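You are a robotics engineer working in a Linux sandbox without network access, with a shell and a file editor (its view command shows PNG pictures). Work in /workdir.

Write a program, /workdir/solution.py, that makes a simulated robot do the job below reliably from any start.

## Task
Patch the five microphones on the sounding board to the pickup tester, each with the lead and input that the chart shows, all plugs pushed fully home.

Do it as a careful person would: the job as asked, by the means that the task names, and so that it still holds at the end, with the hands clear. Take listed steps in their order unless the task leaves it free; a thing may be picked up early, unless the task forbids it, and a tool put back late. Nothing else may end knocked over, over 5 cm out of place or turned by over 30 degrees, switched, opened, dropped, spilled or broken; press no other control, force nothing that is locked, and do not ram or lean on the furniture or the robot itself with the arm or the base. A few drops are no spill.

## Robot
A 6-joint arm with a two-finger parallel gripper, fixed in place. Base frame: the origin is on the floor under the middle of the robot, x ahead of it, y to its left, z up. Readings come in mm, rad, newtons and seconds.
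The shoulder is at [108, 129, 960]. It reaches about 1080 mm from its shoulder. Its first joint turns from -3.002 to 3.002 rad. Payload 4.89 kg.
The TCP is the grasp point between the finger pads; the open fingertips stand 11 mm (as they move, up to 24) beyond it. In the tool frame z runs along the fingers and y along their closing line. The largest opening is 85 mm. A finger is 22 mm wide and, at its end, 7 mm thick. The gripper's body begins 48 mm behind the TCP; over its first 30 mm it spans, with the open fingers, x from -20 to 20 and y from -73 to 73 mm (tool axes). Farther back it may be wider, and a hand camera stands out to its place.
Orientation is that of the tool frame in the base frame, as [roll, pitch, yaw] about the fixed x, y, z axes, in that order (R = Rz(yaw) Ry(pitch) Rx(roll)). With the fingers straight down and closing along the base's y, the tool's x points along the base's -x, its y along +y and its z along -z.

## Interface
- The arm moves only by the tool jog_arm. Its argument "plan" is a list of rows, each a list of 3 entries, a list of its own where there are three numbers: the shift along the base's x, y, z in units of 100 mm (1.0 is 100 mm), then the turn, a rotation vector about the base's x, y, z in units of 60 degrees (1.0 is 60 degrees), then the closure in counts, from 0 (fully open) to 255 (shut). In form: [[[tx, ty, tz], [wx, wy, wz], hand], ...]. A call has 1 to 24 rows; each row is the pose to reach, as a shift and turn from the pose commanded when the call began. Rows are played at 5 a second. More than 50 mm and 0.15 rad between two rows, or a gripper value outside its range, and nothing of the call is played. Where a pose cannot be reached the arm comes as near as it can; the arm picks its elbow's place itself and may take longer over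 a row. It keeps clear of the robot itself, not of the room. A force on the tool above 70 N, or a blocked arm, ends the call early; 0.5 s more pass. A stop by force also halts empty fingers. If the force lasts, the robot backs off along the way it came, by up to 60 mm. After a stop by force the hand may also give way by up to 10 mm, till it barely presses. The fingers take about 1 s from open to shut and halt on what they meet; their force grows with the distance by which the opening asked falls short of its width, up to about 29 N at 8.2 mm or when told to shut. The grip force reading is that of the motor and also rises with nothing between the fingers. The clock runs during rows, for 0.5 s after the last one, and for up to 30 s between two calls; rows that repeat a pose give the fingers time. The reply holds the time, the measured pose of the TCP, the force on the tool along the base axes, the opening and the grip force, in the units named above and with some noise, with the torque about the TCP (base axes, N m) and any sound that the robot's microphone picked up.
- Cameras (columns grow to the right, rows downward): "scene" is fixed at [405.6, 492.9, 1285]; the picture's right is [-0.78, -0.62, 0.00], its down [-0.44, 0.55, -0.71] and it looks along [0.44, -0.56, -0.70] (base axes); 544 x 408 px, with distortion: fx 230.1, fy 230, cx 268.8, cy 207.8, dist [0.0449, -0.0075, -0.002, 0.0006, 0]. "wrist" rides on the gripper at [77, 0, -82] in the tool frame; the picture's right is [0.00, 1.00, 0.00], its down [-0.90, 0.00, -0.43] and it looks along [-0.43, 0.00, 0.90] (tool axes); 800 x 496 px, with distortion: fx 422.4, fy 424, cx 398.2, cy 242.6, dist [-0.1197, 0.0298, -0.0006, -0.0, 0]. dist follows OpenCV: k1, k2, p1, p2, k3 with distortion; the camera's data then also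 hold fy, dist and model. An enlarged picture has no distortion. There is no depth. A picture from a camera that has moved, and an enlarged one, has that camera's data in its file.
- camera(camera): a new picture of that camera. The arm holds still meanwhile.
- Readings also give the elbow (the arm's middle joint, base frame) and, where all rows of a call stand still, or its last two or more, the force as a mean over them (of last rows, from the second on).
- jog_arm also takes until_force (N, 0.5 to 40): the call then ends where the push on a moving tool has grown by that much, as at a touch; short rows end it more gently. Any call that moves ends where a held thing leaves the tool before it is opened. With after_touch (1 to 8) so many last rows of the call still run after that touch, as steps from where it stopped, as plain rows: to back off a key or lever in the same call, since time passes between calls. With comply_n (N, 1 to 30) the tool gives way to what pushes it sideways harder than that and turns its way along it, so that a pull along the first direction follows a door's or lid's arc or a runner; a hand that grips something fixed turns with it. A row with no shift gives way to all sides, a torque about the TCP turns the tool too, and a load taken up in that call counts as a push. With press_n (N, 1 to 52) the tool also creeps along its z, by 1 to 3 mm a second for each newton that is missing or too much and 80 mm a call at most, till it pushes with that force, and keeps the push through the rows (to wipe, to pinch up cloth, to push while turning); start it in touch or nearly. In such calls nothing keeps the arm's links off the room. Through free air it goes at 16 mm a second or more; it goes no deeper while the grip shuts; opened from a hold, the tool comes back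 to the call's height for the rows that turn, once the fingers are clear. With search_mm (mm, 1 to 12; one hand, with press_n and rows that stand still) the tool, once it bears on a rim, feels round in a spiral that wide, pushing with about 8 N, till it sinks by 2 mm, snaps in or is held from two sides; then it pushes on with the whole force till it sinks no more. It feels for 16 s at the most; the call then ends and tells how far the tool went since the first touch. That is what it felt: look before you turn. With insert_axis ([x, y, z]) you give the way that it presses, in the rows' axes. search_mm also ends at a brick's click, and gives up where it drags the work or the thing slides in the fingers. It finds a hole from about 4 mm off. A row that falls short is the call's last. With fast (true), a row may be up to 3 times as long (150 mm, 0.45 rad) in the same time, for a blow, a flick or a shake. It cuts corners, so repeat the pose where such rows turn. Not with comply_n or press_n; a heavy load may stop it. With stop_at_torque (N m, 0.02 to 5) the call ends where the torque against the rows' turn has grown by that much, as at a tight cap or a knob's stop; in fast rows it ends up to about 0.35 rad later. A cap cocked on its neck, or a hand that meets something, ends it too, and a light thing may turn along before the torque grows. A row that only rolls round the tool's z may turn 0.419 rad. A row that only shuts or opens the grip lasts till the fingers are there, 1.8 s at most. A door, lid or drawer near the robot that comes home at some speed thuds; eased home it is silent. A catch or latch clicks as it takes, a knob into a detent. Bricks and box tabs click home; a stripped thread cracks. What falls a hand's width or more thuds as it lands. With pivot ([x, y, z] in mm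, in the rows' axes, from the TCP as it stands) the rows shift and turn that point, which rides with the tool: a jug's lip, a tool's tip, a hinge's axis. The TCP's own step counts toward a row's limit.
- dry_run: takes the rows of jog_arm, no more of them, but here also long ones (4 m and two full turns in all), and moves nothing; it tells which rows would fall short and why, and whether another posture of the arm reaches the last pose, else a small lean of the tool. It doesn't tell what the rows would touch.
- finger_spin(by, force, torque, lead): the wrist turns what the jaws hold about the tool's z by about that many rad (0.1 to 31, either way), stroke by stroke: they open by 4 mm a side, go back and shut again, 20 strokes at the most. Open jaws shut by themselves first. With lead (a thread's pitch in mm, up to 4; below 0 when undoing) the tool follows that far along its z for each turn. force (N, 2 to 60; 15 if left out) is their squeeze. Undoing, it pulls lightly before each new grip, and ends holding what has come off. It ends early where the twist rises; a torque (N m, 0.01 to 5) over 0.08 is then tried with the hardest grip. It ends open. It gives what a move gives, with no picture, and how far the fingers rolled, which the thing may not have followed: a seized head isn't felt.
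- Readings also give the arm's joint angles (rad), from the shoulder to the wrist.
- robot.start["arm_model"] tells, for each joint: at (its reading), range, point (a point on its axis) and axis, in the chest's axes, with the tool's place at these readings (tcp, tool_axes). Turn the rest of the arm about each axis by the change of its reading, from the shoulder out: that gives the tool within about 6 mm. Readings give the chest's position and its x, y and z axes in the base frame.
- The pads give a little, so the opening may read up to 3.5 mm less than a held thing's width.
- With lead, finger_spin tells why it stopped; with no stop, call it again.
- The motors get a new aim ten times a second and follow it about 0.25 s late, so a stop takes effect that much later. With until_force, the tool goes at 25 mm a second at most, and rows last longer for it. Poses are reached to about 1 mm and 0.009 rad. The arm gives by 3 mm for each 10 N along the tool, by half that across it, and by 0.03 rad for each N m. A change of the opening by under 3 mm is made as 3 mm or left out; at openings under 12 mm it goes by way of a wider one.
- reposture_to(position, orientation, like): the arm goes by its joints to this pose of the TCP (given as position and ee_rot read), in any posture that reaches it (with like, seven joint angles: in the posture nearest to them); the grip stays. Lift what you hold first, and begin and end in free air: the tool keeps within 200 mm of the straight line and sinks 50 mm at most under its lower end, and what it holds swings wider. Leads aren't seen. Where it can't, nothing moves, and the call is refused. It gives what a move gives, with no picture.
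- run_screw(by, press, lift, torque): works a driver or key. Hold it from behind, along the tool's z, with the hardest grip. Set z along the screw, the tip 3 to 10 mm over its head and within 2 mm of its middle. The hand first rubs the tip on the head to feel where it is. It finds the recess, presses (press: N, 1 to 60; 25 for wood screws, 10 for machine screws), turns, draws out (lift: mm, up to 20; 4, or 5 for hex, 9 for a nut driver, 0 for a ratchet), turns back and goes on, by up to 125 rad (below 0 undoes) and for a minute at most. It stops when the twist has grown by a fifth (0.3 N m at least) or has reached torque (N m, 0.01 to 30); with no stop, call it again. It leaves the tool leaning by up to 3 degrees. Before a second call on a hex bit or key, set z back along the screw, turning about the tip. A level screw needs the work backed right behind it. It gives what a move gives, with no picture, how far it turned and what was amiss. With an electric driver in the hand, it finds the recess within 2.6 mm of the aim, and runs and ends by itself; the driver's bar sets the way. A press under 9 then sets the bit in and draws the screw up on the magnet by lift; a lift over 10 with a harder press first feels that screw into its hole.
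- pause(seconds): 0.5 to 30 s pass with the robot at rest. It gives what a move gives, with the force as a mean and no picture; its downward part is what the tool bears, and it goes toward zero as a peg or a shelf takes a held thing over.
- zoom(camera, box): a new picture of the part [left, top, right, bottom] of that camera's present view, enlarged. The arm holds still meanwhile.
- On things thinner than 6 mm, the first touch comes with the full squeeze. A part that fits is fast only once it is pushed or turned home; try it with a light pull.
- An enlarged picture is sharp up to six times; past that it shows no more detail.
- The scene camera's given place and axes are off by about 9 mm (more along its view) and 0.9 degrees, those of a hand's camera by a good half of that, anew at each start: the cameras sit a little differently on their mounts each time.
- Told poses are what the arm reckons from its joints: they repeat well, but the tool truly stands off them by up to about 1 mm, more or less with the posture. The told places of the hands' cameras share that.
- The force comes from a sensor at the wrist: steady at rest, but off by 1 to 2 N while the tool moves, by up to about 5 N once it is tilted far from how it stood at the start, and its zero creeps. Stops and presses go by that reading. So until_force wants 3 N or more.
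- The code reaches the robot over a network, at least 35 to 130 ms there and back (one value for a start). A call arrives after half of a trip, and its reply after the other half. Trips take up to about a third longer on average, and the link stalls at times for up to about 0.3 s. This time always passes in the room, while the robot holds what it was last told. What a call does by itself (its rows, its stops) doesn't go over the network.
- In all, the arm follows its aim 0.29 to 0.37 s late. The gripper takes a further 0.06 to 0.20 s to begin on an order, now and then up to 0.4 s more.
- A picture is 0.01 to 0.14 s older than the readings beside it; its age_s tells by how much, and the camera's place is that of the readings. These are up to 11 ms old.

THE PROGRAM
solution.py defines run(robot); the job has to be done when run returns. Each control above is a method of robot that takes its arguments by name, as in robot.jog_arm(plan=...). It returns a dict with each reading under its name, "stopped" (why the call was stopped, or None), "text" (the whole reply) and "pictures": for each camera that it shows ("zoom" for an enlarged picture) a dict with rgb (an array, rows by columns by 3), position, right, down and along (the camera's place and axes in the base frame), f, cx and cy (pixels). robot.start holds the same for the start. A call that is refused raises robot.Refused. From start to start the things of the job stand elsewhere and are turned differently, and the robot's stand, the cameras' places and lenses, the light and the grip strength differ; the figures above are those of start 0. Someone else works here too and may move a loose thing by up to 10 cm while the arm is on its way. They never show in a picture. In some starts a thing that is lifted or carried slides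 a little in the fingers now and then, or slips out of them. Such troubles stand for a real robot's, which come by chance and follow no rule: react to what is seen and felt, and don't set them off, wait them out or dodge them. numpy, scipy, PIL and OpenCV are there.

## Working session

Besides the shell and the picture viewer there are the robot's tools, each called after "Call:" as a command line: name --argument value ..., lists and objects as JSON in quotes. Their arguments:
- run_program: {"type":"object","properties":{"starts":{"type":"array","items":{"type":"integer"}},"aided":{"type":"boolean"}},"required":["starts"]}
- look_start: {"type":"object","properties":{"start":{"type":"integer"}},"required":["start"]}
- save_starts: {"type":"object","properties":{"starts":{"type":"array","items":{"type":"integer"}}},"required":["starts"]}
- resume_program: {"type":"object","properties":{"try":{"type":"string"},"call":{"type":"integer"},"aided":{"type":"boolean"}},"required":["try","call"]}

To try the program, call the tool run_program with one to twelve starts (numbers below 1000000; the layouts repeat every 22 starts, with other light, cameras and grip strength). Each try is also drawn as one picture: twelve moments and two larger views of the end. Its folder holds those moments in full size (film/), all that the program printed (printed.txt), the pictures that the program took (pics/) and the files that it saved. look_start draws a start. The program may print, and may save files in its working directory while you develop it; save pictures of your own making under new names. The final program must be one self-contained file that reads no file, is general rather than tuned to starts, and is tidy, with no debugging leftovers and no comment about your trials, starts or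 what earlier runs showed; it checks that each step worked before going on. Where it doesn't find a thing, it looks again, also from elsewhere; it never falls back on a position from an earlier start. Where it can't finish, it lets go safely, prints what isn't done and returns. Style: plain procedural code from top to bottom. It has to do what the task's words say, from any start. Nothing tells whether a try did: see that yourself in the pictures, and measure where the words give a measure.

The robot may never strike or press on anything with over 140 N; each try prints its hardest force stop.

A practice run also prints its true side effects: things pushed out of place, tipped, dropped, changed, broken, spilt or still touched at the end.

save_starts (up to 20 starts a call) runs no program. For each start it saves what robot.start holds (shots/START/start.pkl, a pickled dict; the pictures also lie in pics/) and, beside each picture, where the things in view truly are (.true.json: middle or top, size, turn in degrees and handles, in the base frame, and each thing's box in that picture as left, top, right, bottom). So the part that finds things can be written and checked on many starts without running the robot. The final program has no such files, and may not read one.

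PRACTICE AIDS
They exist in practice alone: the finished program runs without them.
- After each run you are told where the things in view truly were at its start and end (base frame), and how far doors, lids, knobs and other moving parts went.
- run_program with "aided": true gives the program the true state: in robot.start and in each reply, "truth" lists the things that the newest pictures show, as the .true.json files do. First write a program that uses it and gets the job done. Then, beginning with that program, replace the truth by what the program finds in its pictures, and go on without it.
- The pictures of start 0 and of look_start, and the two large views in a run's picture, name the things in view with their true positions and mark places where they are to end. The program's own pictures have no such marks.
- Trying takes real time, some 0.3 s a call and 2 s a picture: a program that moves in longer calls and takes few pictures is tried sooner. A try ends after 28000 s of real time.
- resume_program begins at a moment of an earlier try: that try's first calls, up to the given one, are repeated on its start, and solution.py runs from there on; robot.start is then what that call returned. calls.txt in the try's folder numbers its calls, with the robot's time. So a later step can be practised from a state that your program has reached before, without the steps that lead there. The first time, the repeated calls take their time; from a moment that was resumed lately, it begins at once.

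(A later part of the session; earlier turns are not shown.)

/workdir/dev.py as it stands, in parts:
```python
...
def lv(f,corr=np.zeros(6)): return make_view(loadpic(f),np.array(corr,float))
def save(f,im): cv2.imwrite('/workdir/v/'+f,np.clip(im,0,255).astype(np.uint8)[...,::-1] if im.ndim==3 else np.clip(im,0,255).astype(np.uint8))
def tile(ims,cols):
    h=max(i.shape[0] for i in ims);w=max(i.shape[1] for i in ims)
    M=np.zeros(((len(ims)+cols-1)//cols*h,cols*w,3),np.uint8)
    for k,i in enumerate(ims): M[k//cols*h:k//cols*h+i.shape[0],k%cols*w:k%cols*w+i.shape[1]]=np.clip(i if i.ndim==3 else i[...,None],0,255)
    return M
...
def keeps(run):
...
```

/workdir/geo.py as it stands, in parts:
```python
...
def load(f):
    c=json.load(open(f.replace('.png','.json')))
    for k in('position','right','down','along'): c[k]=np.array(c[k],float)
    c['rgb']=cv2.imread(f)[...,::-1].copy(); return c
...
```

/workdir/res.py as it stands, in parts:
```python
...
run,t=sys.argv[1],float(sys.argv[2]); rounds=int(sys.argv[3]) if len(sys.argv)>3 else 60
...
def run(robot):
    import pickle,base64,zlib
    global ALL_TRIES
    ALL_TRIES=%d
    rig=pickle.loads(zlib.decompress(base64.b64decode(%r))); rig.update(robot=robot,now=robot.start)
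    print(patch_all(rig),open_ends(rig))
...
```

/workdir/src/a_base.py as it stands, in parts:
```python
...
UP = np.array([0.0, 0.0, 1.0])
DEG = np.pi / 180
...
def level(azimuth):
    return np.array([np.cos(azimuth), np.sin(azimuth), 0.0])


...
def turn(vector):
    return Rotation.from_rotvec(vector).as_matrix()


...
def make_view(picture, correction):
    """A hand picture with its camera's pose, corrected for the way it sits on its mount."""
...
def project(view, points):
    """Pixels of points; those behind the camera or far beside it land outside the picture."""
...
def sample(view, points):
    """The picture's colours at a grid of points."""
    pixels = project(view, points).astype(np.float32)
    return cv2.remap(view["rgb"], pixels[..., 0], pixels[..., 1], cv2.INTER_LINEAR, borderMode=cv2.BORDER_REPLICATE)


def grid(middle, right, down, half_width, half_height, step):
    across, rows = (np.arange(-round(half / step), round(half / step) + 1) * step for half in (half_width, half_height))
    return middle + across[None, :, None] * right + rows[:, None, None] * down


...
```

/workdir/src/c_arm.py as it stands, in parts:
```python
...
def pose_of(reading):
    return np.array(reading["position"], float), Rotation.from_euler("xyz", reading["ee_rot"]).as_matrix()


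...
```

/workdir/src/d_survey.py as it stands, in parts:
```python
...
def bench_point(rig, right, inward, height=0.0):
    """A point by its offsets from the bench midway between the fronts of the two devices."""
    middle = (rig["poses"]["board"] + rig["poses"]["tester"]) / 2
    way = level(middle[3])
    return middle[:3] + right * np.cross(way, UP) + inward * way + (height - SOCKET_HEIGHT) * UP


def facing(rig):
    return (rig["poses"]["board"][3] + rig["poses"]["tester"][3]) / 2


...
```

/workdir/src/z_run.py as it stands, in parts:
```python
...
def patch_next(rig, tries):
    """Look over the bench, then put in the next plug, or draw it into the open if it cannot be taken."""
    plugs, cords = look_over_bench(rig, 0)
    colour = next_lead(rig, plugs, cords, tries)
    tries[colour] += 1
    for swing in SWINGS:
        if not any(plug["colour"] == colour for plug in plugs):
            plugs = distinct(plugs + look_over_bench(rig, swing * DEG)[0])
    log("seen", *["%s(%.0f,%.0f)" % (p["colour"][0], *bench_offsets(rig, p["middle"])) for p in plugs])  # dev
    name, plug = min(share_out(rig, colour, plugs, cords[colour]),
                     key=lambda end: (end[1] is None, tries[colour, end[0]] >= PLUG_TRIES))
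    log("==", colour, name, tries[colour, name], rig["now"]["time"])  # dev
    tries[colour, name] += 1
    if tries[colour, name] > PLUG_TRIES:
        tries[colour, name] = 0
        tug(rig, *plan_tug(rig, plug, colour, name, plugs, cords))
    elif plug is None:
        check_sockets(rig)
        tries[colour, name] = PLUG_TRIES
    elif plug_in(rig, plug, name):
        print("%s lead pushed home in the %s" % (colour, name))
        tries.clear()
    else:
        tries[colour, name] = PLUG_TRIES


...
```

View /workdir/v/ov.png

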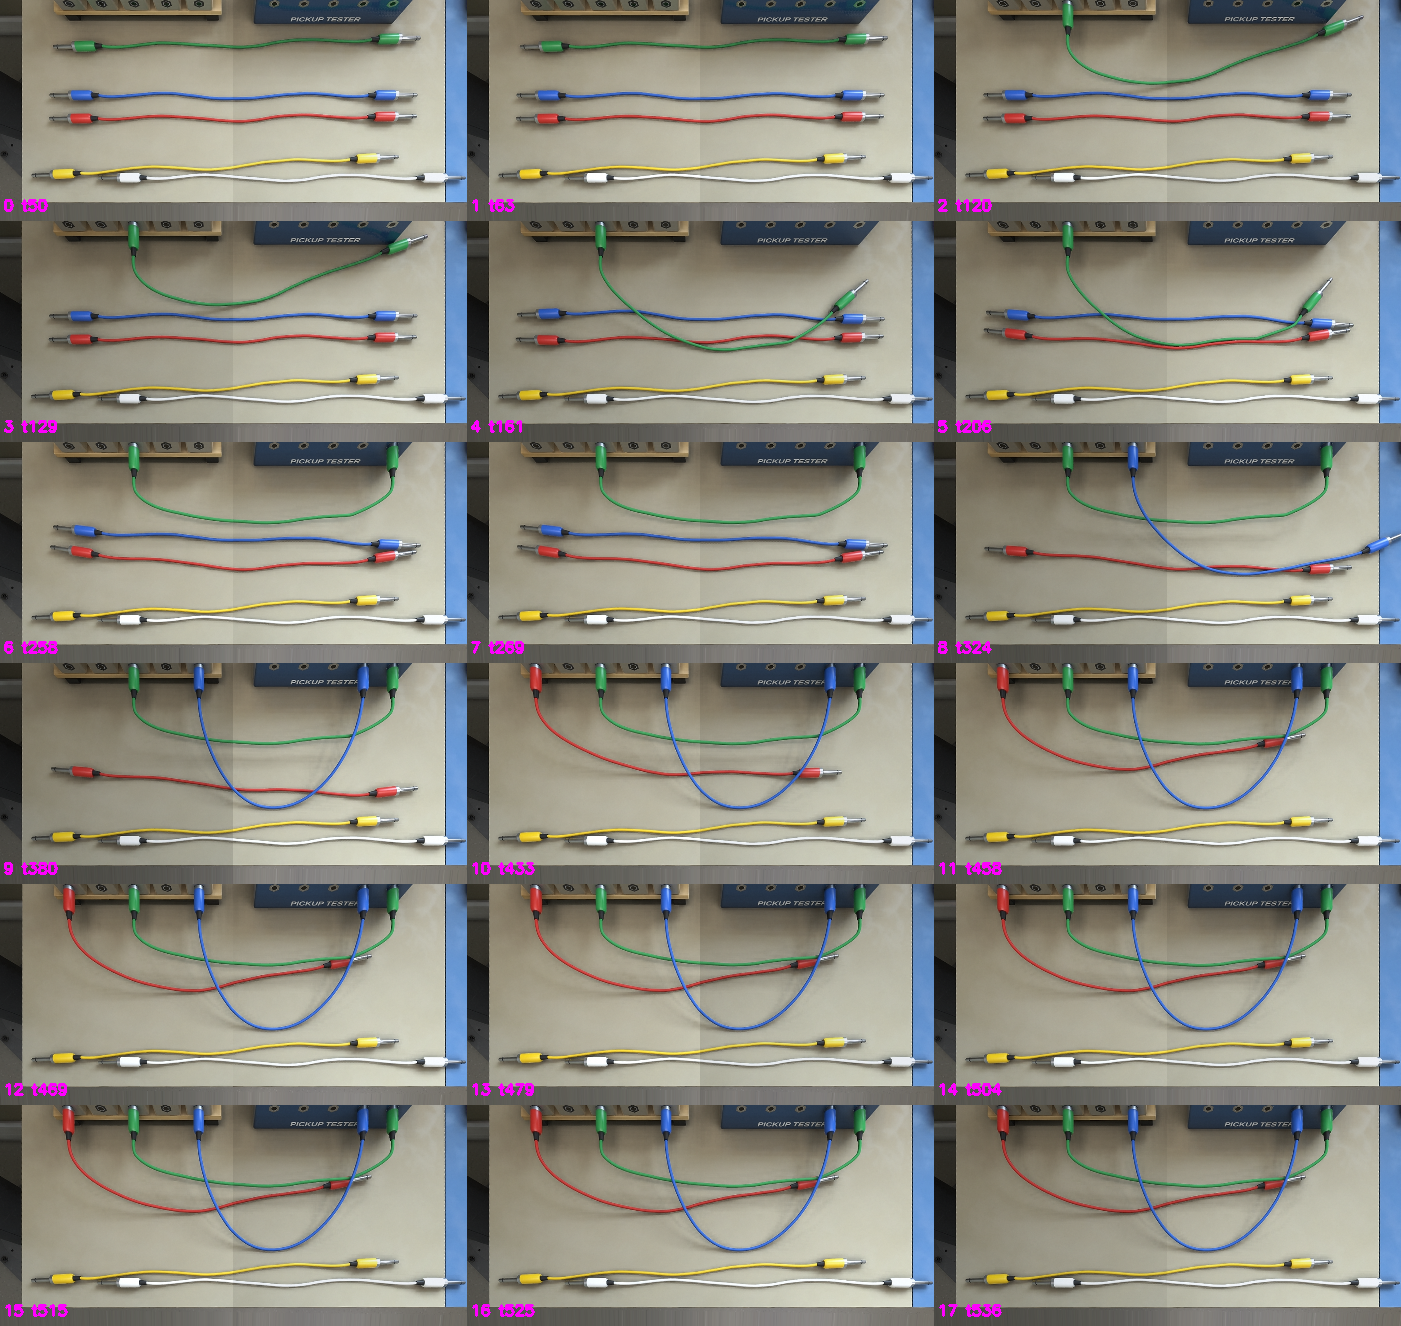

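```bash
cd /workdir && cat res.py mk.sh dev.py exp/log.py; ls exp; cat src/b_dev.py src/d_survey.py src/e_chart.py
```

```text
# res.py run time [rounds]: build a solution that resumes from the call before the overview nearest to that time
from dev import *
import sys,subprocess
run,t=sys.argv[1],float(sys.argv[2]); rounds=int(sys.argv[3]) if len(sys.argv)>3 else 60
K=[k for k in keeps('runs/'+run) if k['tag']=='patch' and k['patch'][2]==230][::2]; k=min(K,key=lambda k:abs(k['now']['time']-t))
first=[k for k in keeps('runs/'+run) if k['tag']=='start']
st=first[0]['start'] if first else pickle.load(open('shots/%s/start.pkl'%run.split('start')[1],'rb'))
rb=type('R',(),{})(); rb.start=st; rig=start_rig(rb); rig.pop('robot'); rig.pop('now'); rig['lens']['rgb']=np.zeros((496,800,3),np.uint8)[:, :, :0]
rig.update({x:k[x] for x in ('poses','correction','mount','chart','plugged')}); rig['closure']=186
import base64,zlib
open('exp/resume.py','w').write(open('src/z_run.py').read()+'''
def run(robot):
    import pickle,base64,zlib
    global ALL_TRIES
    ALL_TRIES=%d
    rig=pickle.loads(zlib.decompress(base64.b64decode(%r))); rig.update(robot=robot,now=robot.start)
    print(patch_all(rig),open_ends(rig))
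'''%(rounds,base64.b64encode(zlib.compress(pickle.dumps(rig)))))
subprocess.run(['./mk.sh','exp/resume.py'])
calls=[l.split() for l in open('runs/%s/calls.txt'%run)]
print([c for c in calls if c[0].isdigit() and c[3]=='jog_arm' and float(c[1])<=k['now']['time']+0.06][-1])
#!/bin/bash
# mk.sh            development build;  mk.sh final   build without the development lines;  mk.sh files...  experiment
cd /workdir
if [ "$1" = final ]; then cat src/[a-z]_*.py | grep -v '# dev$' > solution.py
else cat src/[a-y]_*.py exp/log.py ${@:-src/z_run.py} > solution.py; fi
python3 -m py_compile solution.py
import glob, json, os, time
for _f in sorted(glob.glob('/workdir/src/[a-z]_*.py')): exec(compile(open(_f).read(),_f,'exec'))
np.set_printoptions(precision=2,suppress=True,linewidth=200)
def loadpic(f):
    c=json.load(open(f.replace('.png','.json')))
    c['rgb']=cv2.imread(f)[...,::-1].copy(); return c
def lv(f,corr=np.zeros(6)): return make_view(loadpic(f),np.array(corr,float))
def save(f,im): cv2.imwrite('/workdir/v/'+f,np.clip(im,0,255).astype(np.uint8)[...,::-1] if im.ndim==3 else np.clip(im,0,255).astype(np.uint8))
def tile(ims,cols):
    h=max(i.shape[0] for i in ims);w=max(i.shape[1] for i in ims)
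    M=np.zeros(((len(ims)+cols-1)//cols*h,cols*w,3),np.uint8)
    for k,i in enumerate(ims): M[k//cols*h:k//cols*h+i.shape[0],k%cols*w:k%cols*w+i.shape[1]]=np.clip(i if i.ndim==3 else i[...,None],0,255)
    return M
import pickle
def keeps(run):
    out=[]
    with open(run+'/keep.pkl','rb') as f:
        while True:
            try: out.append(pickle.load(f))
            except EOFError: break
    Z=[(f,json.load(open(f))) for f in sorted(glob.glob(run+'/pics/*zoom.json'))]
    for k in out:
        if 'view' in k:
            v=k['view']
            f=min(Z,key=lambda z:np.linalg.norm(np.array(z[1]['position'])-v['told'][0])+abs(z[1]['cx']-v['centre'][0])+abs(z[1]['cy']-v['centre'][1]))[0]
            v['rgb']=np.float32(cv2.imread(f.replace('.json','.png'))[...,::-1]); k['file']=f
    return out
def log(*a): print(*[np.round(x, 1).tolist() if isinstance(x, (np.ndarray, list, float, np.floating)) else x for x in a])
def keep(*a,**k): pass
def log(*a):
    print(*[np.round(np.array(x, float), 1).tolist() if isinstance(x, (np.ndarray, list, float, np.floating)) else x for x in a], file=LOGF, flush=True)
LOGF = open('log.txt', 'w')
def keep(rig, tag, **k):
    import pickle
    r = {a: b for a, b in rig['now'].items() if a != 'pictures'}
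    with open('keep.pkl', 'ab') as f: pickle.dump(dict(k, tag=tag, now=r, **{x: rig.get(x) for x in ('poses', 'correction', 'mount', 'chart')}, plugged={a: list(b) for a, b in rig['plugged'].items()}), f)
_start_rig = start_rig
def start_rig(robot):
    rig = _start_rig(robot); keep(rig, 'start', start=robot.start); return rig
cal.py
e1.py
e2.py
e3.py
e4.py
e5.py
log.py
resume.py
# -------------------------------------------------- the board and the tester

def sockets(name, pose):
    """The five sockets of a device whose pose is its middle socket and the way in."""
    return pose[:3] + np.outer(np.arange(-2, 3) * DEVICES[name]["pitch"], np.cross(level(pose[3]), UP))


def label_scores(view, name, middle, azimuth, half, step):
    """How well the device's row of five labels fits around each point of a level grid."""
    device, inward = DEVICES[name], level(azimuth)
    points = grid(middle, np.cross(inward, UP), -inward, half + 2.5 * device["pitch"], half + 15, step)
    image = device["ink"] * sample(view, points).min(axis=2)
    image += np.indices(image.shape).sum(axis=0) % 2 * 6.0
    seen = in_picture(view, points)
    size = 2 * round(10.5 / step) + 1
    total = 0
    for i, character in enumerate(device["labels"]):
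        template = ndimage.gaussian_filter(glyph(character, LABEL_HEIGHT / step, size), 0.8 / step)
        total = total + np.roll(match(image, template) * seen, round((2 - i) * device["pitch"] / step), axis=1)
    return total / 5, points


def find_device(view, name, middle):
    """Rough pose of a device from its labels, or None. The middle is a point on the bench."""
    device = DEVICES[name]
    rise = (SOCKET_HEIGHT + device["top"]) * UP

    def best(around, azimuths, half, step):
        found = []
        for azimuth in azimuths:
            score, points = label_scores(view, name, around, azimuth, half, step)
            found.append((score.max(), azimuth, points.reshape(-1, 3)[score.argmax()]))
        return max(found, key=lambda entry: entry[0])

    facing = azimuth_of(view["axes"][:, 2])
    _, azimuth, point = best(middle + rise, facing + np.arange(-60, 61, 2) * DEG, 300, 2.0)
    score, azimuth, point = best(point, azimuth + np.arange(-2, 2.1, 0.5) * DEG, 8, 1.0)
    if score < 0.5:
        return None
    return np.append(point - device["top"] * UP - device["back"] * level(azimuth), azimuth)


def socket_template(name, step):
    """A hexagonal nut round a dark hole: dark on a microphone, bright on the tester."""
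    x, y, _ = np.moveaxis(grid(np.zeros(3), np.eye(3)[0], np.eye(3)[1], 9.5, 9.5, step), -1, 0)
    radius = np.hypot(x, y)
    across = np.maximum(abs(x), 0.5 * abs(x) + 0.866 * abs(y))
    face, nut, rim, hole = (1.0, 0.2, 0.9, 0.1) if name == "board" else (0.35, 1.0, 1.0, 0.1)
    shade = np.select([radius < 3.8, radius < 4.4, across < 6.6], [hole, rim, nut], face)
    return ndimage.gaussian_filter(shade, 0.4 / step).astype(np.float32)


def spot_sockets(view, name, pose, slack):
    """Pixels of the sockets that show clearly, by their index. The row is found first, then each socket."""
    step, right = 0.25, np.cross(level(pose[3]), UP)
    template = socket_template(name, step)
    scores = [match(sample(view, grid(socket, right, -UP, 9.5 + slack, 9.5 + slack, step))[..., :2].mean(axis=2), template)
              for socket in sockets(name, pose)]
    row = ndimage.gaussian_filter(sum(ndimage.maximum_filter(score, 40) for score in scores), 6)
    near = ndimage.maximum_filter(row == row.max(), 80)
    found = {}
    for index, socket in enumerate(sockets(name, pose)):
        score, shift = peak(scores[index] * near)
        spot = socket + step * (shift[0] * right - shift[1] * UP)
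        if score > 0.7 and in_picture(view, grid(spot, right, UP, 9, 9, 9)).all():
            found[index] = project(view, spot)
    return found


def calibrate(sightings, poses, correction):
    """Fit the camera's mounting error and both devices' poses to all socket sightings."""
    guess = np.concatenate([correction, poses["board"], poses["tester"]])

    def errors(x):
        result = [x[:3] / 5.0, x[3:6] / 0.01, (x[6:] - guess[6:]) / np.tile([20, 20, 5, 0.05], 2), [(x[8] - x[12]) / 0.3]]
        for view, name, found in sightings:
            points = sockets(name, x[6:10] if name == "board" else x[10:14])[list(found)]
            view = corrected(view, x[:6])
            scale = np.linalg.norm(points - view["place"], axis=1, keepdims=True) / view["focal"][0]
            result.append(((project(view, points) - np.array(list(found.values()))) * scale / 0.3).ravel())
        return np.concatenate(result)

    fit = least_squares(errors, guess, loss="soft_l1", x_scale="jac")
    return dict(board=fit.x[6:10], tester=fit.x[10:14]), fit.x[:6], 0.3 * np.sqrt(np.mean(fit.fun[15:] ** 2))


# ----------------------------------------------------------------- the survey

def bench_point(rig, right, inward, height=0.0):
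    """A point by its offsets from the bench midway between the fronts of the two devices."""
    middle = (rig["poses"]["board"] + rig["poses"]["tester"]) / 2
    way = level(middle[3])
    return middle[:3] + right * np.cross(way, UP) + inward * way + (height - SOCKET_HEIGHT) * UP


def facing(rig):
    return (rig["poses"]["board"][3] + rig["poses"]["tester"][3]) / 2


def search_devices(rig):
    """Look over the reach of the arm from high up until both devices are found."""
    rise_to(rig, 1130)
    poses = {}
    for bearing, distance, azimuth in LOOKOUTS:
        target, axes = distance * level(bearing * DEG) + BENCH_HEIGHT * UP, tool_axes(azimuth * DEG, 45 * DEG)
        place = viewpoint(rig, target, axes, 500, 5 * DEG)
        if joints_for(rig, place, axes) is None:
            continue
        move(rig, np.append(place[:2], 1130), tool_axes(azimuth * DEG, 15 * DEG), rest=0)
        aim_at(rig, target, axes, 500, 5 * DEG)
        view = snap(rig)
        for name in DEVICES.keys() - poses.keys():
            pose = find_device(view, name, target)
            if pose is not None:
                poses[name] = pose
        if len(poses) == len(DEVICES):
            rig["poses"] = poses
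            return
        rise_to(rig, 1130)
    raise Trouble("the sounding board and the tester were not both found")


def swing_round(rig, axes):
    """If the hand has far to turn to these axes, turn it high over the free part of the bench."""
    if axes[:, 1] @ pose_of(rig["now"])[1][:, 1] < 0.3:
        rise_to(rig, bench_point(rig, 0, 0, 150)[2])
        move(rig, bench_point(rig, -40, -110, 220), tool_axes(azimuth_of(np.cross(UP, axes[:, 1]))), rest=0)


def survey_sockets(rig):
    """See the sockets with the hand in very different attitudes, and fit camera and devices to that."""
    sightings = []
    for name, azimuth, lean, roll in SURVEY:
        pose = rig["poses"][name]
        axes = tool_axes(pose[3] + azimuth * DEG, lean * DEG, roll * DEG)
        swing_round(rig, axes)
        if aim_at(rig, pose[:3], axes, 210, 5 * DEG):
            view = snap(rig)
            found = spot_sockets(view, name, pose, 28)
            if len(found) >= 4:
                sightings.append((view, name, found))
                rig["poses"], rig["correction"], _ = calibrate(sightings, rig["poses"], rig["correction"])
    sightings = [(view, name, spot_sockets(corrected(view, rig["correction"]), name, rig["poses"][name], 3))
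                 for view, name, _ in sightings]
    sightings = [entry for entry in sightings if len(entry[2]) >= 3]
    if len(sightings) < 5 or len({name for _, name, _ in sightings}) < 2:
        return False
    rig["poses"], rig["correction"], misfit = calibrate(sightings, rig["poses"], rig["correction"])
    print("sockets seen in %d pictures, misfit %.2f mm" % (len(sightings), misfit))
    return misfit < 0.4


# ------------------------------------------------------------------ the chart

def hue_fit(rgb):
    """For each lead colour, how nearly (0 to 1) the pixels have it."""
    hsv = cv2.cvtColor(np.float32(rgb).reshape(1, -1, 3) / 255, cv2.COLOR_RGB2HSV)[0]
    hue, saturation = hsv[:, 0], hsv[:, 1]
    fits = [np.clip(1.6 - abs((hue - middle + 180) % 360 - 180) / spread, 0, 1) * np.clip((saturation - least) / 0.12, 0, 1)
            for middle, spread, least in HUES.values()]
    fits.append(np.clip((0.30 - saturation) / 0.12, 0, 1))
    return np.stack(fits, -1).reshape(*np.shape(rgb)[:-1], len(COLOURS))


def find_column(image, characters):
    """The characters of an evenly spaced column, top first, with their pixels; None if there is none."""
    scores = np.array([np.max([match(image, ndimage.gaussian_filter(glyph(character, height, height + 7 | 1), 1))
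                               for height in (16, 18, 20, 23, 26, 30)], axis=0) for character in characters])
    best = scores.max(axis=0)
    spots = np.argwhere((best == ndimage.maximum_filter(best, 15)) & (best > 0.6))
    scores = ndimage.maximum_filter(scores, (1, 11, 5))
    found = []
    for top, bottom in itertools.combinations(spots, 2):
        drop, drift = bottom - top
        if 90 < drop < 260 and abs(drift) < 0.5 * drop:
            places = np.linspace(top, bottom, len(characters)).round().astype(int)
            table = scores[:, places[:, 0], places[:, 1]].T
            rows, order = linear_sum_assignment(table, maximize=True)
            if table[rows, order].min() > 0.6 and np.array_equal(order, table.argmax(axis=1)):
                found.append((table[rows, order].sum(), [characters[i] for i in order], places))
    return max(found, key=lambda entry: entry[0])[1:] if found else None


def parse_chart(view, middle):
    """For each lead colour the index of its socket on each device, or None. The chart stands near the middle."""
    sight = unit(middle - view["place"])
    right = unit(np.cross(sight, UP))
    image = sample(view, grid(middle, right, np.cross(sight, right), 400, 220, 1.2))
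    columns = [find_column(device["ink"] * image.min(axis=2), device["labels"]) for device in DEVICES.values()]
    if any(column is None for column in columns):
        return None
    (letters, starts), (digits, ends) = columns
    bars = np.linspace(starts, ends, 40)[10:30].round().astype(int)
    colours = np.median(image[bars[..., 0], bars[..., 1]], axis=0)
    paper = colours[colours.min(axis=1).argmax()]
    fits = hue_fit(colours / paper * 200)
    rows, order = linear_sum_assignment(fits, maximize=True)
    if fits[rows, order].min() < 0.5:
        return None
    return {COLOURS[order[row]]: dict(board=DEVICES["board"]["labels"].index(letters[row]),
                                      tester=DEVICES["tester"]["labels"].index(digits[row])) for row in rows}


def read_chart(rig):
    for right, inward, distance, swing in CHART_VIEWS:
        middle, axes = bench_point(rig, right, inward, 130), tool_axes(facing(rig) + (180 + swing) * DEG, -40 * DEG)
        swing_round(rig, axes)
        rise_to(rig, bench_point(rig, 0, 0, 200)[2])
        if aim_at(rig, middle, axes, distance, 9 * DEG):
            chart = parse_chart(snap(rig), middle)
            if chart:
                return chart
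    raise Trouble("the chart could not be read")
```

```bash
cd /workdir && python3 - <<'E'
import re
s=open('res.py').read()
s=s.replace("subprocess.run(['./mk.sh','exp/resume.py'])","subprocess.run(['./mk.sh','exp/resume.py']+sys.argv[4:])")
open('res.py','w').write(s)
E
cat > exp/film.py <<'E'

_move, _carry = move, carry
def shot(rig):
    sc = rig.setdefault('scene', None) or make_view(rig['robot'].camera(camera='scene')['pictures']['scene'], np.zeros(6))
    rig['scene'] = sc
    px = project(sc, np.array([bench_point(rig, u, w, h) for u in (-330, 330) for w in (-290, 10) for h in (0, 60)]))
    box = np.append(px.min(0).clip(0), np.minimum(px.max(0), [544, 408])).round().astype(int)
    v = make_view(rig['robot'].zoom(camera='scene', box=box.tolist())['pictures']['zoom'], np.zeros(6))
    w = level(facing(rig)); im = sample(v, grid(bench_point(rig, 0, -130, 3), np.cross(w, UP), -w, 350, 165, 1.5))
    rig['n'] = rig.get('n', 0) + 1
    cv2.imwrite('shot%03d.png' % rig['n'], im[..., ::-1].astype(np.uint8))
def slow_move(rig, place, axes=None, rest=1, **o):
    start, sa = pose_of(rig['now']); axes = sa if axes is None else axes
    spin = Rotation.from_matrix(axes @ sa.T).as_rotvec(); n = int(np.linalg.norm(spin) / 0.45) + 1
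    for i in range(1, n + 1):
        globals()['move'] = _move
        _move(rig, start + (place - start) * i / n, turn(spin * i / n) @ sa, rest if i == n else 0, **o)
        globals()['move'] = slow_move
        shot(rig)
def carry(rig, *a):
    globals()['move'] = slow_move
    try: return _carry(rig, *a)
    finally: globals()['move'] = _move
E
python3 res.py 016_start7 278 1 exp/film.py
```

```text
['135', '278.9', 's', 'jog_arm']
```

Call:
resume_program --try "016_start7" --call 135

```text
start 7: the program ran to its end; ended at 335 s after 35 calls; force stops 0; side effects: none; picture: runs/017_start7/film.png
truly, at the start (base frame, mm): red patch lead middle [608.0, 280.0, 743.0]; red jack plug middle [438.0, 115.0, 747.0], turned -50.0 degrees; red jack plug middle [779.0, 443.0, 747.0], turned -50.0 degrees; white patch lead middle [662.0, 215.0, 743.0]; white jack plug middle [494.0, 62.0, 747.0], turned -32.0 degrees; white jack plug middle [833.0, 372.0, 747.0], turned -39.0 degrees; green patch lead middle [541.0, 388.0, 743.0]; green jack plug middle [367.0, 227.0, 747.0], turned -52.0 degrees; green jack plug middle [716.0, 547.0, 747.0], turned -51.0 degrees; yellow patch lead middle [721.0, 294.0, 744.0]; yellow jack plug middle [582.0, 106.0, 747.0], turned 152.0 degrees; yellow jack plug middle [886.0, 462.0, 747.0], turned -40.0 degrees; blue patch lead middle [583.0, 313.0, 743.0]; blue jack plug middle [420.0, 142.0, 747.0], turned -48.0 degrees; blue jack plug middle [747.0, 484.0, 747.0], turned -47.0 degrees; patch chart middle [292.0, 543.0, 873.0], turned 50.0 degrees
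truly, at the end (base frame, mm): red patch lead middle [567.0, 259.0, 753.0]; red jack plug middle [364.0, 233.0, 786.0], turned -164.0 degrees; red jack plug middle [764.0, 385.0, 747.0], turned -48.0 degrees; white patch lead middle [662.0, 215.0, 743.0]; white jack plug middle [494.0, 62.0, 747.0], turned -32.0 degrees; white jack plug middle [833.0, 372.0, 747.0], turned -39.0 degrees; green patch lead middle [604.0, 365.0, 770.0]; green jack plug middle [426.0, 295.0, 786.0], turned -136.0 degrees; green jack plug middle [673.0, 543.0, 786.0], turned -134.0 degrees; yellow patch lead middle [721.0, 294.0, 744.0]; yellow jack plug middle [582.0, 106.0, 747.0], turned 152.0 degrees; yellow jack plug middle [886.0, 462.0, 747.0], turned -40.0 degrees; blue patch lead middle [651.0, 352.0, 763.0]; blue jack plug middle [488.0, 358.0, 786.0], turned 46.0 degrees; blue jack plug middle [645.0, 515.0, 786.0], turned 39.0 degrees; patch chart middle [292.0, 543.0, 873.0], turned 50.0 degrees
red lead pushed home in the board
False [('red', 'tester'), ('yellow', 'board'), ('yellow', 'tester'), ('white', 'board'), ('white', 'tester')]
```

```bash
cd /workdir && python3 - <<'E'
from dev import *
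save('a.png',tile([cv2.imread(f)[...,::-1] for f in sorted(glob.glob('runs/017_start7/shot*.png'))],3))
E
sed -n 136,152p runs/016_start7/calls.txt; cat runs/017_start7/log.txt; cat runs/016_start7/printed.txt | head -20
```

```text
136 279.0 s zoom
137 279.4 s zoom
138 284.1 s jog_arm
139 284.2 s zoom
140 285.7 s jog_arm
141 286.8 s jog_arm
142 288.0 s jog_arm
143 290.5 s jog_arm
144 294.5 s jog_arm
145 296.2 s jog_arm
146 299.2 s jog_arm
147 304.6 s jog_arm
148 307.1 s jog_arm
149 307.1 s zoom
150 308.6 s jog_arm
151 311.4 s jog_arm
152 314.6 s jog_arm
hides {('yellow', 'white'): 15}
seen w(-240,-215) w(197,-241) y(-147,-247) r(-242,-142) r(210,-151) y(298,-213)
== red board 0 280.5
grasp (0, 10, 0, 49) 3.7
down -0.3 [0.3, 0.0, -1.0]
held [-0.2, -0.4, -0.8, -1.0] [4.1, 12.0, 8.3, 7.5] tip [0.3, 0.0, -0.1] misfit 0.1
enter 0 0 5.2 2.1
  push 16.2 5.7 
  push 26.1 11.9 
  push 29.1 13.4 snap
  push 29.0 22.6 
  push 29.2 31.5 
sockets seen in 6 pictures, misfit 0.09 mm
green lead pushed home in the tester
green lead pushed home in the board
blue lead pushed home in the tester
blue lead pushed home in the board
red lead pushed home in the board
red lead pushed home in the tester
trying again: the yellow lead is not in view
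trying again: the yellow lead is not in view
trying again: the yellow lead is not in view
trying again: the white lead cannot be taken anywhere
trying again: the white lead cannot be taken anywhere
trying again: the white lead cannot be taken anywhere
trying again: the yellow lead is not in view
trying again: the yellow lead is not in view
trying again: the yellow lead is not in view
trying again: the yellow lead is not in view
trying again: the white lead cannot be taken anywhere
trying again: the white lead cannot be taken anywhere
trying again: the white lead cannot be taken anywhere
```

View /workdir/v/a.png

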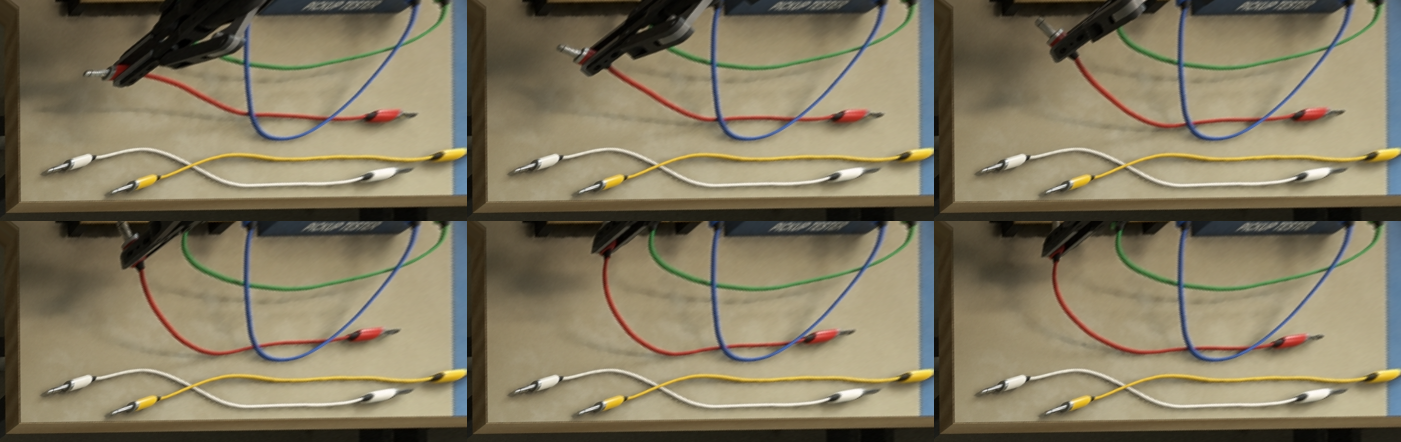

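```bash
cd /workdir && cat > solution.py <<'E'
def run(robot):
    robot.camera(camera='scene')
    robot.zoom(camera='scene', box=[130,100,410,310])
E
python3 - <<'E'
from dev import *
ims=[cv2.imread('runs/016_start7/film/%s'%f)[...,::-1] for f in ('06_240s.png','07_339s.png')]
print(ims[0].shape); save('a.png',tile(ims,2))
E
```

```text
(400, 640, 3)
```

Call:
resume_program --try "016_start7" --call 147

```text
start 7: the program ran to its end; ended at 305 s after 2 calls; force stops 0; side effects: pt red lead a is still touched; picture: runs/018_start7/film.png
truly, at the start (base frame, mm): red patch lead middle [608.0, 280.0, 743.0]; red jack plug middle [438.0, 115.0, 747.0], turned -50.0 degrees; red jack plug middle [779.0, 443.0, 747.0], turned -50.0 degrees; white patch lead middle [662.0, 215.0, 743.0]; white jack plug middle [494.0, 62.0, 747.0], turned -32.0 degrees; white jack plug middle [833.0, 372.0, 747.0], turned -39.0 degrees; green patch lead middle [541.0, 388.0, 743.0]; green jack plug middle [367.0, 227.0, 747.0], turned -52.0 degrees; green jack plug middle [716.0, 547.0, 747.0], turned -51.0 degrees; yellow patch lead middle [721.0, 294.0, 744.0]; yellow jack plug middle [582.0, 106.0, 747.0], turned 152.0 degrees; yellow jack plug middle [886.0, 462.0, 747.0], turned -40.0 degrees; blue patch lead middle [583.0, 313.0, 743.0]; blue jack plug middle [420.0, 142.0, 747.0], turned -48.0 degrees; blue jack plug middle [747.0, 484.0, 747.0], turned -47.0 degrees; patch chart middle [292.0, 543.0, 873.0], turned 50.0 degrees
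truly, at the end (base frame, mm): red patch lead middle [588.0, 231.0, 759.0]; red jack plug middle [406.0, 193.0, 807.0], turned 129.0 degrees; red jack plug middle [749.0, 396.0, 747.0], turned -39.0 degrees; white patch lead middle [662.0, 215.0, 743.0]; white jack plug middle [494.0, 62.0, 747.0], turned -32.0 degrees; white jack plug middle [833.0, 372.0, 747.0], turned -39.0 degrees; green patch lead middle [604.0, 365.0, 770.0]; green jack plug middle [426.0, 295.0, 786.0], turned -136.0 degrees; green jack plug middle [673.0, 543.0, 786.0], turned -134.0 degrees; yellow patch lead middle [721.0, 294.0, 744.0]; yellow jack plug middle [582.0, 106.0, 747.0], turned 152.0 degrees; yellow jack plug middle [886.0, 462.0, 747.0], turned -40.0 degrees; blue patch lead middle [651.0, 352.0, 763.0]; blue jack plug middle [488.0, 358.0, 786.0], turned 46.0 degrees; blue jack plug middle [645.0, 515.0, 786.0], turned 39.0 degrees; patch chart middle [292.0, 543.0, 873.0], turned 50.0 degrees
```

View /workdir/v/a.png

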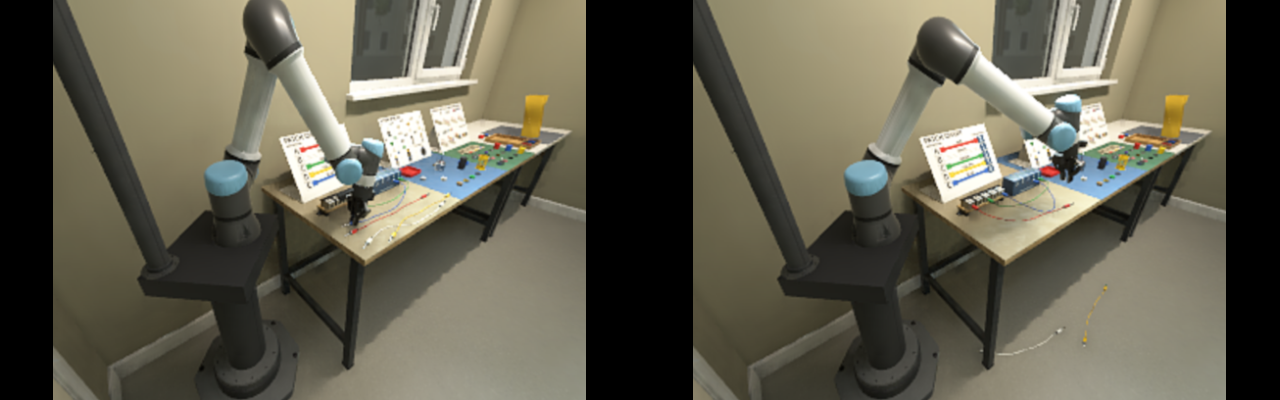

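```bash
cd /workdir && python3 - <<'E'
from dev import *
f=sorted(glob.glob('runs/018_start7/pics/*zoom.png')); print(f)
K=keeps('runs/016_start7'); k=[k for k in K if k['tag']=='held'][4]; print(k['now']['time'])
def rect(f):
    v=lv(f); w=level(facing(k)); return sample(v, grid(bench_point(k, 0, -130, 3), np.cross(w, UP), -w, 350, 165, 1.0))
save('a.png',rect(f[-1]))
E
```

```text
['runs/018_start7/pics/185_zoom.png']
307.1
```

View /workdir/v/a.png

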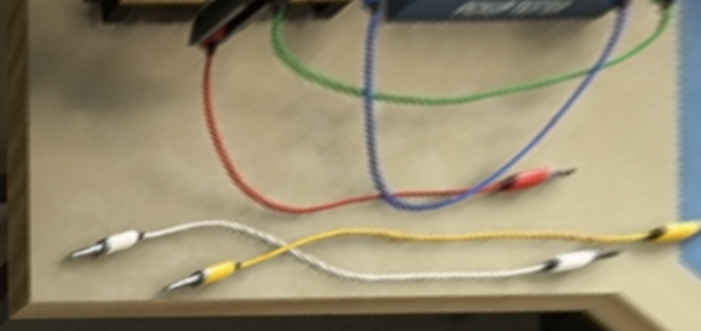

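Call:
resume_program --try "016_start7" --call 153

```text
start 7: the program ran to its end; ended at 318 s after 2 calls; force stops 0; side effects: pt white lead a on the floor; pt white lead b on the floor; pt yellow lead a on the floor; pt yellow lead b on the floor; pt red lead a is still touched; picture: runs/019_start7/film.png
truly, at the start (base frame, mm): red patch lead middle [608.0, 280.0, 743.0]; red jack plug middle [438.0, 115.0, 747.0], turned -50.0 degrees; red jack plug middle [779.0, 443.0, 747.0], turned -50.0 degrees; white patch lead middle [662.0, 215.0, 743.0]; white jack plug middle [494.0, 62.0, 747.0], turned -32.0 degrees; white jack plug middle [833.0, 372.0, 747.0], turned -39.0 degrees; green patch lead middle [541.0, 388.0, 743.0]; green jack plug middle [367.0, 227.0, 747.0], turned -52.0 degrees; green jack plug middle [716.0, 547.0, 747.0], turned -51.0 degrees; yellow patch lead middle [721.0, 294.0, 744.0]; yellow jack plug middle [582.0, 106.0, 747.0], turned 152.0 degrees; yellow jack plug middle [886.0, 462.0, 747.0], turned -40.0 degrees; blue patch lead middle [583.0, 313.0, 743.0]; blue jack plug middle [420.0, 142.0, 747.0], turned -48.0 degrees; blue jack plug middle [747.0, 484.0, 747.0], turned -47.0 degrees; patch chart middle [292.0, 543.0, 873.0], turned 50.0 degrees
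truly, at the end (base frame, mm): red patch lead middle [570.0, 235.0, 753.0]; red jack plug middle [366.0, 232.0, 786.0], turned -93.0 degrees; red jack plug middle [770.0, 352.0, 747.0], turned -54.0 degrees; white patch lead middle [657.0, 166.0, 3.0]; white jack plug middle [860.0, 282.0, 7.0], turned 138.0 degrees; white jack plug middle [431.0, 118.0, 7.0], turned 176.0 degrees; green patch lead middle [604.0, 365.0, 770.0]; green jack plug middle [426.0, 295.0, 786.0], turned -136.0 degrees; green jack plug middle [673.0, 543.0, 786.0], turned -134.0 degrees; yellow patch lead middle [1080.0, 434.0, 4.0]; yellow jack plug middle [964.0, 229.0, 7.0], turned -27.0 degrees; blue patch lead middle [651.0, 352.0, 762.0]; blue jack plug middle [488.0, 358.0, 786.0], turned 46.0 degrees; blue jack plug middle [645.0, 515.0, 786.0], turned 39.0 degrees; patch chart middle [292.0, 543.0, 873.0], turned 50.0 degrees
```

```bash
cd /workdir && cat > exp/e6.py <<'E'
def run(robot):
    w = level(%f)
    for i in range(14):
        s = (3 * w - 3.33 * UP) if i < 6 else 3 * w
        r = robot.jog_arm(plan=[[(s / 100).tolist(), [0, 0, 0], 255]])
        robot.zoom(camera='scene', box=[130,100,410,310])
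        print(r['time'], r.get('sound'), r['text'][-60:])
E
python3 - <<'E'
from dev import *
K=keeps('runs/016_start7'); k=[k for k in K if k['tag']=='held'][4]
s=open('exp/e6.py').read()%facing(k); open('exp/e6.py','w').write(s.replace("        print(r['time'], r.get('sound'), r['text'][-60:])\n",""))
E
./mk.sh exp/e6.py
```

```text
(no output)
```

Call:
resume_program --try "016_start7" --call 147

```text
start 7: the program ran to its end; ended at 320 s after 28 calls; force stops 0; side effects: pt red lead a is still touched; picture: runs/020_start7/film.png
truly, at the start (base frame, mm): red patch lead middle [608.0, 280.0, 743.0]; red jack plug middle [438.0, 115.0, 747.0], turned -50.0 degrees; red jack plug middle [779.0, 443.0, 747.0], turned -50.0 degrees; white patch lead middle [662.0, 215.0, 743.0]; white jack plug middle [494.0, 62.0, 747.0], turned -32.0 degrees; white jack plug middle [833.0, 372.0, 747.0], turned -39.0 degrees; green patch lead middle [541.0, 388.0, 743.0]; green jack plug middle [367.0, 227.0, 747.0], turned -52.0 degrees; green jack plug middle [716.0, 547.0, 747.0], turned -51.0 degrees; yellow patch lead middle [721.0, 294.0, 744.0]; yellow jack plug middle [582.0, 106.0, 747.0], turned 152.0 degrees; yellow jack plug middle [886.0, 462.0, 747.0], turned -40.0 degrees; blue patch lead middle [583.0, 313.0, 743.0]; blue jack plug middle [420.0, 142.0, 747.0], turned -48.0 degrees; blue jack plug middle [747.0, 484.0, 747.0], turned -47.0 degrees; patch chart middle [292.0, 543.0, 873.0], turned 50.0 degrees
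truly, at the end (base frame, mm): red patch lead middle [580.0, 237.0, 754.0]; red jack plug middle [377.0, 220.0, 786.0], turned -97.0 degrees; red jack plug middle [774.0, 365.0, 747.0], turned -49.0 degrees; white patch lead middle [665.0, 209.0, 743.0]; white jack plug middle [488.0, 52.0, 747.0], turned -51.0 degrees; white jack plug middle [836.0, 372.0, 747.0], turned -1.0 degrees; green patch lead middle [604.0, 365.0, 770.0]; green jack plug middle [426.0, 295.0, 786.0], turned -136.0 degrees; green jack plug middle [673.0, 543.0, 786.0], turned -134.0 degrees; yellow patch lead middle [741.0, 289.0, 744.0]; yellow jack plug middle [599.0, 100.0, 747.0], turned 146.0 degrees; yellow jack plug middle [900.0, 465.0, 747.0], turned -39.0 degrees; blue patch lead middle [650.0, 352.0, 762.0]; blue jack plug middle [488.0, 358.0, 786.0], turned 46.0 degrees; blue jack plug middle [645.0, 515.0, 786.0], turned 39.0 degrees; patch chart middle [292.0, 543.0, 873.0], turned 50.0 degrees
```

```bash
cd /workdir && python3 - <<'E'
from dev import *
f=sorted(glob.glob('runs/020_start7/pics/*zoom.png')); print(len(f))
K=keeps('runs/016_start7'); k=[k for k in K if k['tag']=='held'][4]
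def rect(f):
    v=lv(f); w=level(facing(k)); return sample(v, grid(bench_point(k, 0, -170, 3), np.cross(w, UP), -w, 350, 125, 1.5))
save('a.png',tile([rect(x) for x in f[-14:][2:]],3))
E
```

```text
14
```

View /workdir/v/a.png

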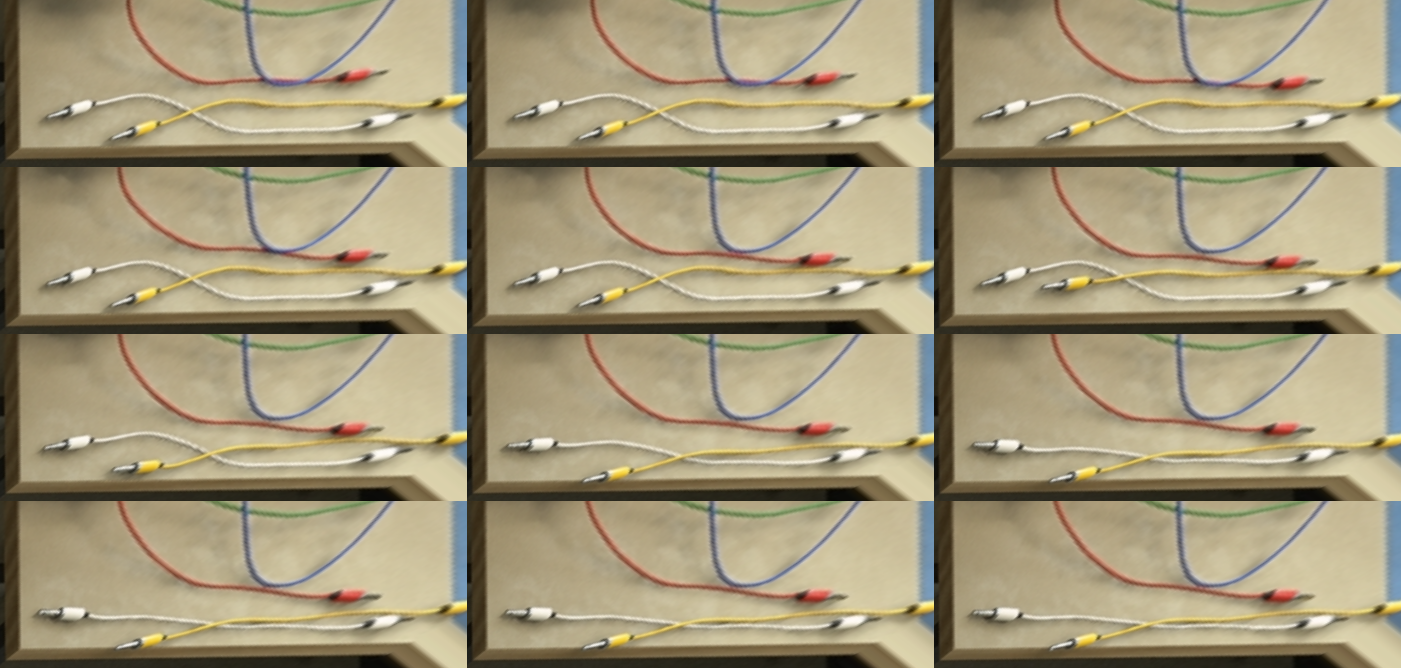

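```bash
cd /workdir && cat > t24.py <<'E'
from dev import *
K=keeps('runs/016_start7'); k=[k for k in K if k['tag']=='held'][4]
def truth(s):
    out={}
    for f in glob.glob('shots/%d/pics/*.true.json'%s):
        T=json.load(open(f)); T=T if isinstance(T,list) else T.get('things',T)
        for t in T: out[json.dumps(t.get('middle'))]=t
    return list(out.values())
def chart(s):
    return [t for t in truth(s) if 'chart' in json.dumps(t)][0]
c=chart(7); print(c)
tk=[x for x in c if 'turn' in x][0]
o=bench_point(k,0,0); R7=turn(c[tk]*DEG*UP); rel=R7.T@(o-c['middle']); da=facing(k)-c[tk]*DEG
ims=[]
for s in range(22):
    c=chart(s); az=c[tk]*DEG+da; o=c['middle']+turn(c[tk]*DEG*UP)@rel; w=level(az); r=np.cross(w,UP)
    v=lv('shots/%d/pics/000_scene.png'%s)
    im=np.ascontiguousarray(sample(v,grid(o-140*w+3*UP,r,-w,350,150,2.0))); cv2.putText(im,str(s),(3,145),0,0.6,(255,0,255),2); ims.append(im)
    P=sorted([((np.array(t['middle'])-o)@w,(np.array(t['middle'])-o)@r,t['name'][0]) for t in truth(s) if 'plug' in t['name']])
    print(s,' '.join('%s(%.0f,%.0f)'%(n,u,ww) for ww,u,n in P[:5]))
save('a.png',tile(ims,4))
E
python3 t24.py
```

```text
{'name': 'patch chart', 'centre': [292.0, 543.0, 873.0], 'size': [420.0, 193.0, 265.0], 'yaw': 50.0, 'tilt': 0, 'foot_top_z': [740.0, 1005.0], 'box': [230, 126, 316, 208]}Traceback (most recent call last):
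  File "/workdir/t24.py", line 12, in <module>
    tk=[x for x in c if 'turn' in x][0]
       ~~~~~~~~~~~~~~~~~~~~~~~~~~~~~^^^
IndexError: list index out of range
```

View /workdir/v/a.png

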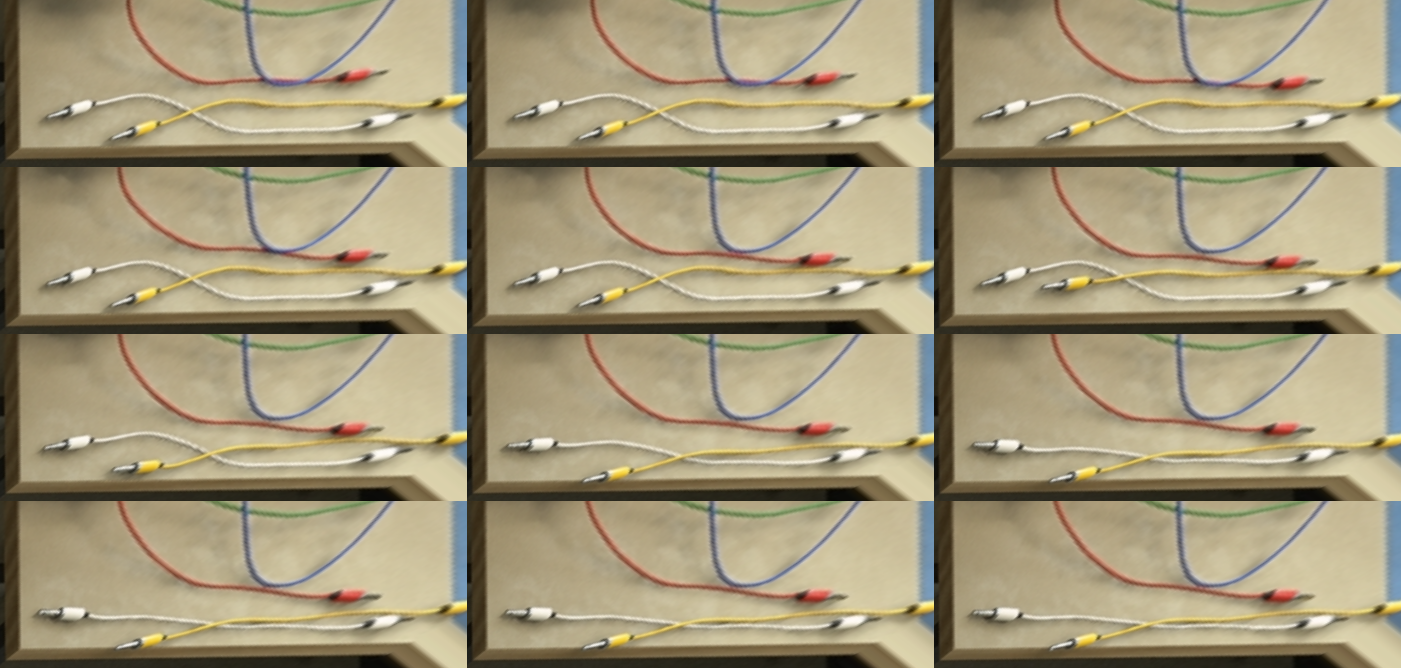

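```bash
cd /workdir && sed -i "s/'middle'/'centre'/g; s/^tk=.*/tk='yaw'/; s/; print(c)$//" t24.py && python3 t24.py
```

```text
Traceback (most recent call last):
  File "/workdir/t24.py", line 16, in <module>
    c=chart(s); az=c[tk]*DEG+da; o=c['centre']+turn(c[tk]*DEG*UP)@rel; w=level(az); r=np.cross(w,UP)
  File "/workdir/t24.py", line 10, in chart
    return [t for t in truth(s) if 'chart' in json.dumps(t)][0]
           ~~~~~~~~~~~~~~~~~~~~~~~~~~~~~~~~~~~~~~~~~~~~~~~~~^^^
IndexError: list index out of range
```

```bash
cd /workdir && ls shots | tr '\n' ' '; python3 - <<'E'
s=open('t24.py').read()
s=s.replace("for s in range(22):\n    c=chart(s);","for s in range(22):\n    if not [t for t in truth(s) if 'chart' in json.dumps(t)]: s+=22\n    if not [t for t in truth(s) if 'chart' in json.dumps(t)]: print(s,'none'); continue\n    c=chart(s);")
open('t24.py','w').write(s)
E
python3 t24.py
```

```text
0 1 10 11 12 13 14 15 16 17 18 19 2 20 21 22 23 24 25 26 27 28 29 3 30 31 32 33 34 35 36 37 38 39 4 5 6 7 8 9 22 none
23 w(180,-246) w(-293,-243) y(184,-208) y(-287,-182) r(218,-160)
24 w(-282,-262) y(-298,-231) r(-333,-185) w(181,-164) y(160,-115)
25 none
4 w(-265,-203) w(207,-182) y(-287,-172) y(185,-141) r(-335,-120)
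5 w(136,-230) y(143,-166) w(-331,-165) r(122,-134) y(-327,-116)
6 w(128,-230) y(121,-188) r(82,-141) w(-335,-132) g(165,-92)
7 y(-159,-251) w(206,-239) w(-253,-220) y(307,-213) r(218,-151)
8 w(37,-227) y(36,-191) r(45,-162) w(-429,-152) b(57,-104)
31 w(193,-233) w(-281,-222) y(172,-197) y(-301,-172) r(150,-146)
10 w(98,-237) w(-374,-230) y(99,-200) y(-374,-193) r(83,-169)
11 w(79,-234) w(-394,-229) y(73,-203) y(-400,-183) r(74,-170)
12 w(-308,-175) w(165,-163) y(-331,-128) y(142,-127) r(-230,-95)
35 none
36 none
37 none
16 w(-174,-184) y(-209,-143) r(-199,-90) y(259,-82) r(272,-48)
17 y(-203,-221) w(-106,-217) y(264,-147) r(-186,-136) b(-189,-102)
40 none
19 w(-287,-151) y(-236,-118) r(-235,-85) b(-261,-24) g(-237,24)
42 none
21 w(-140,-260) y(-236,-253) r(-261,-189) y(229,-170) b(-231,-141)
```

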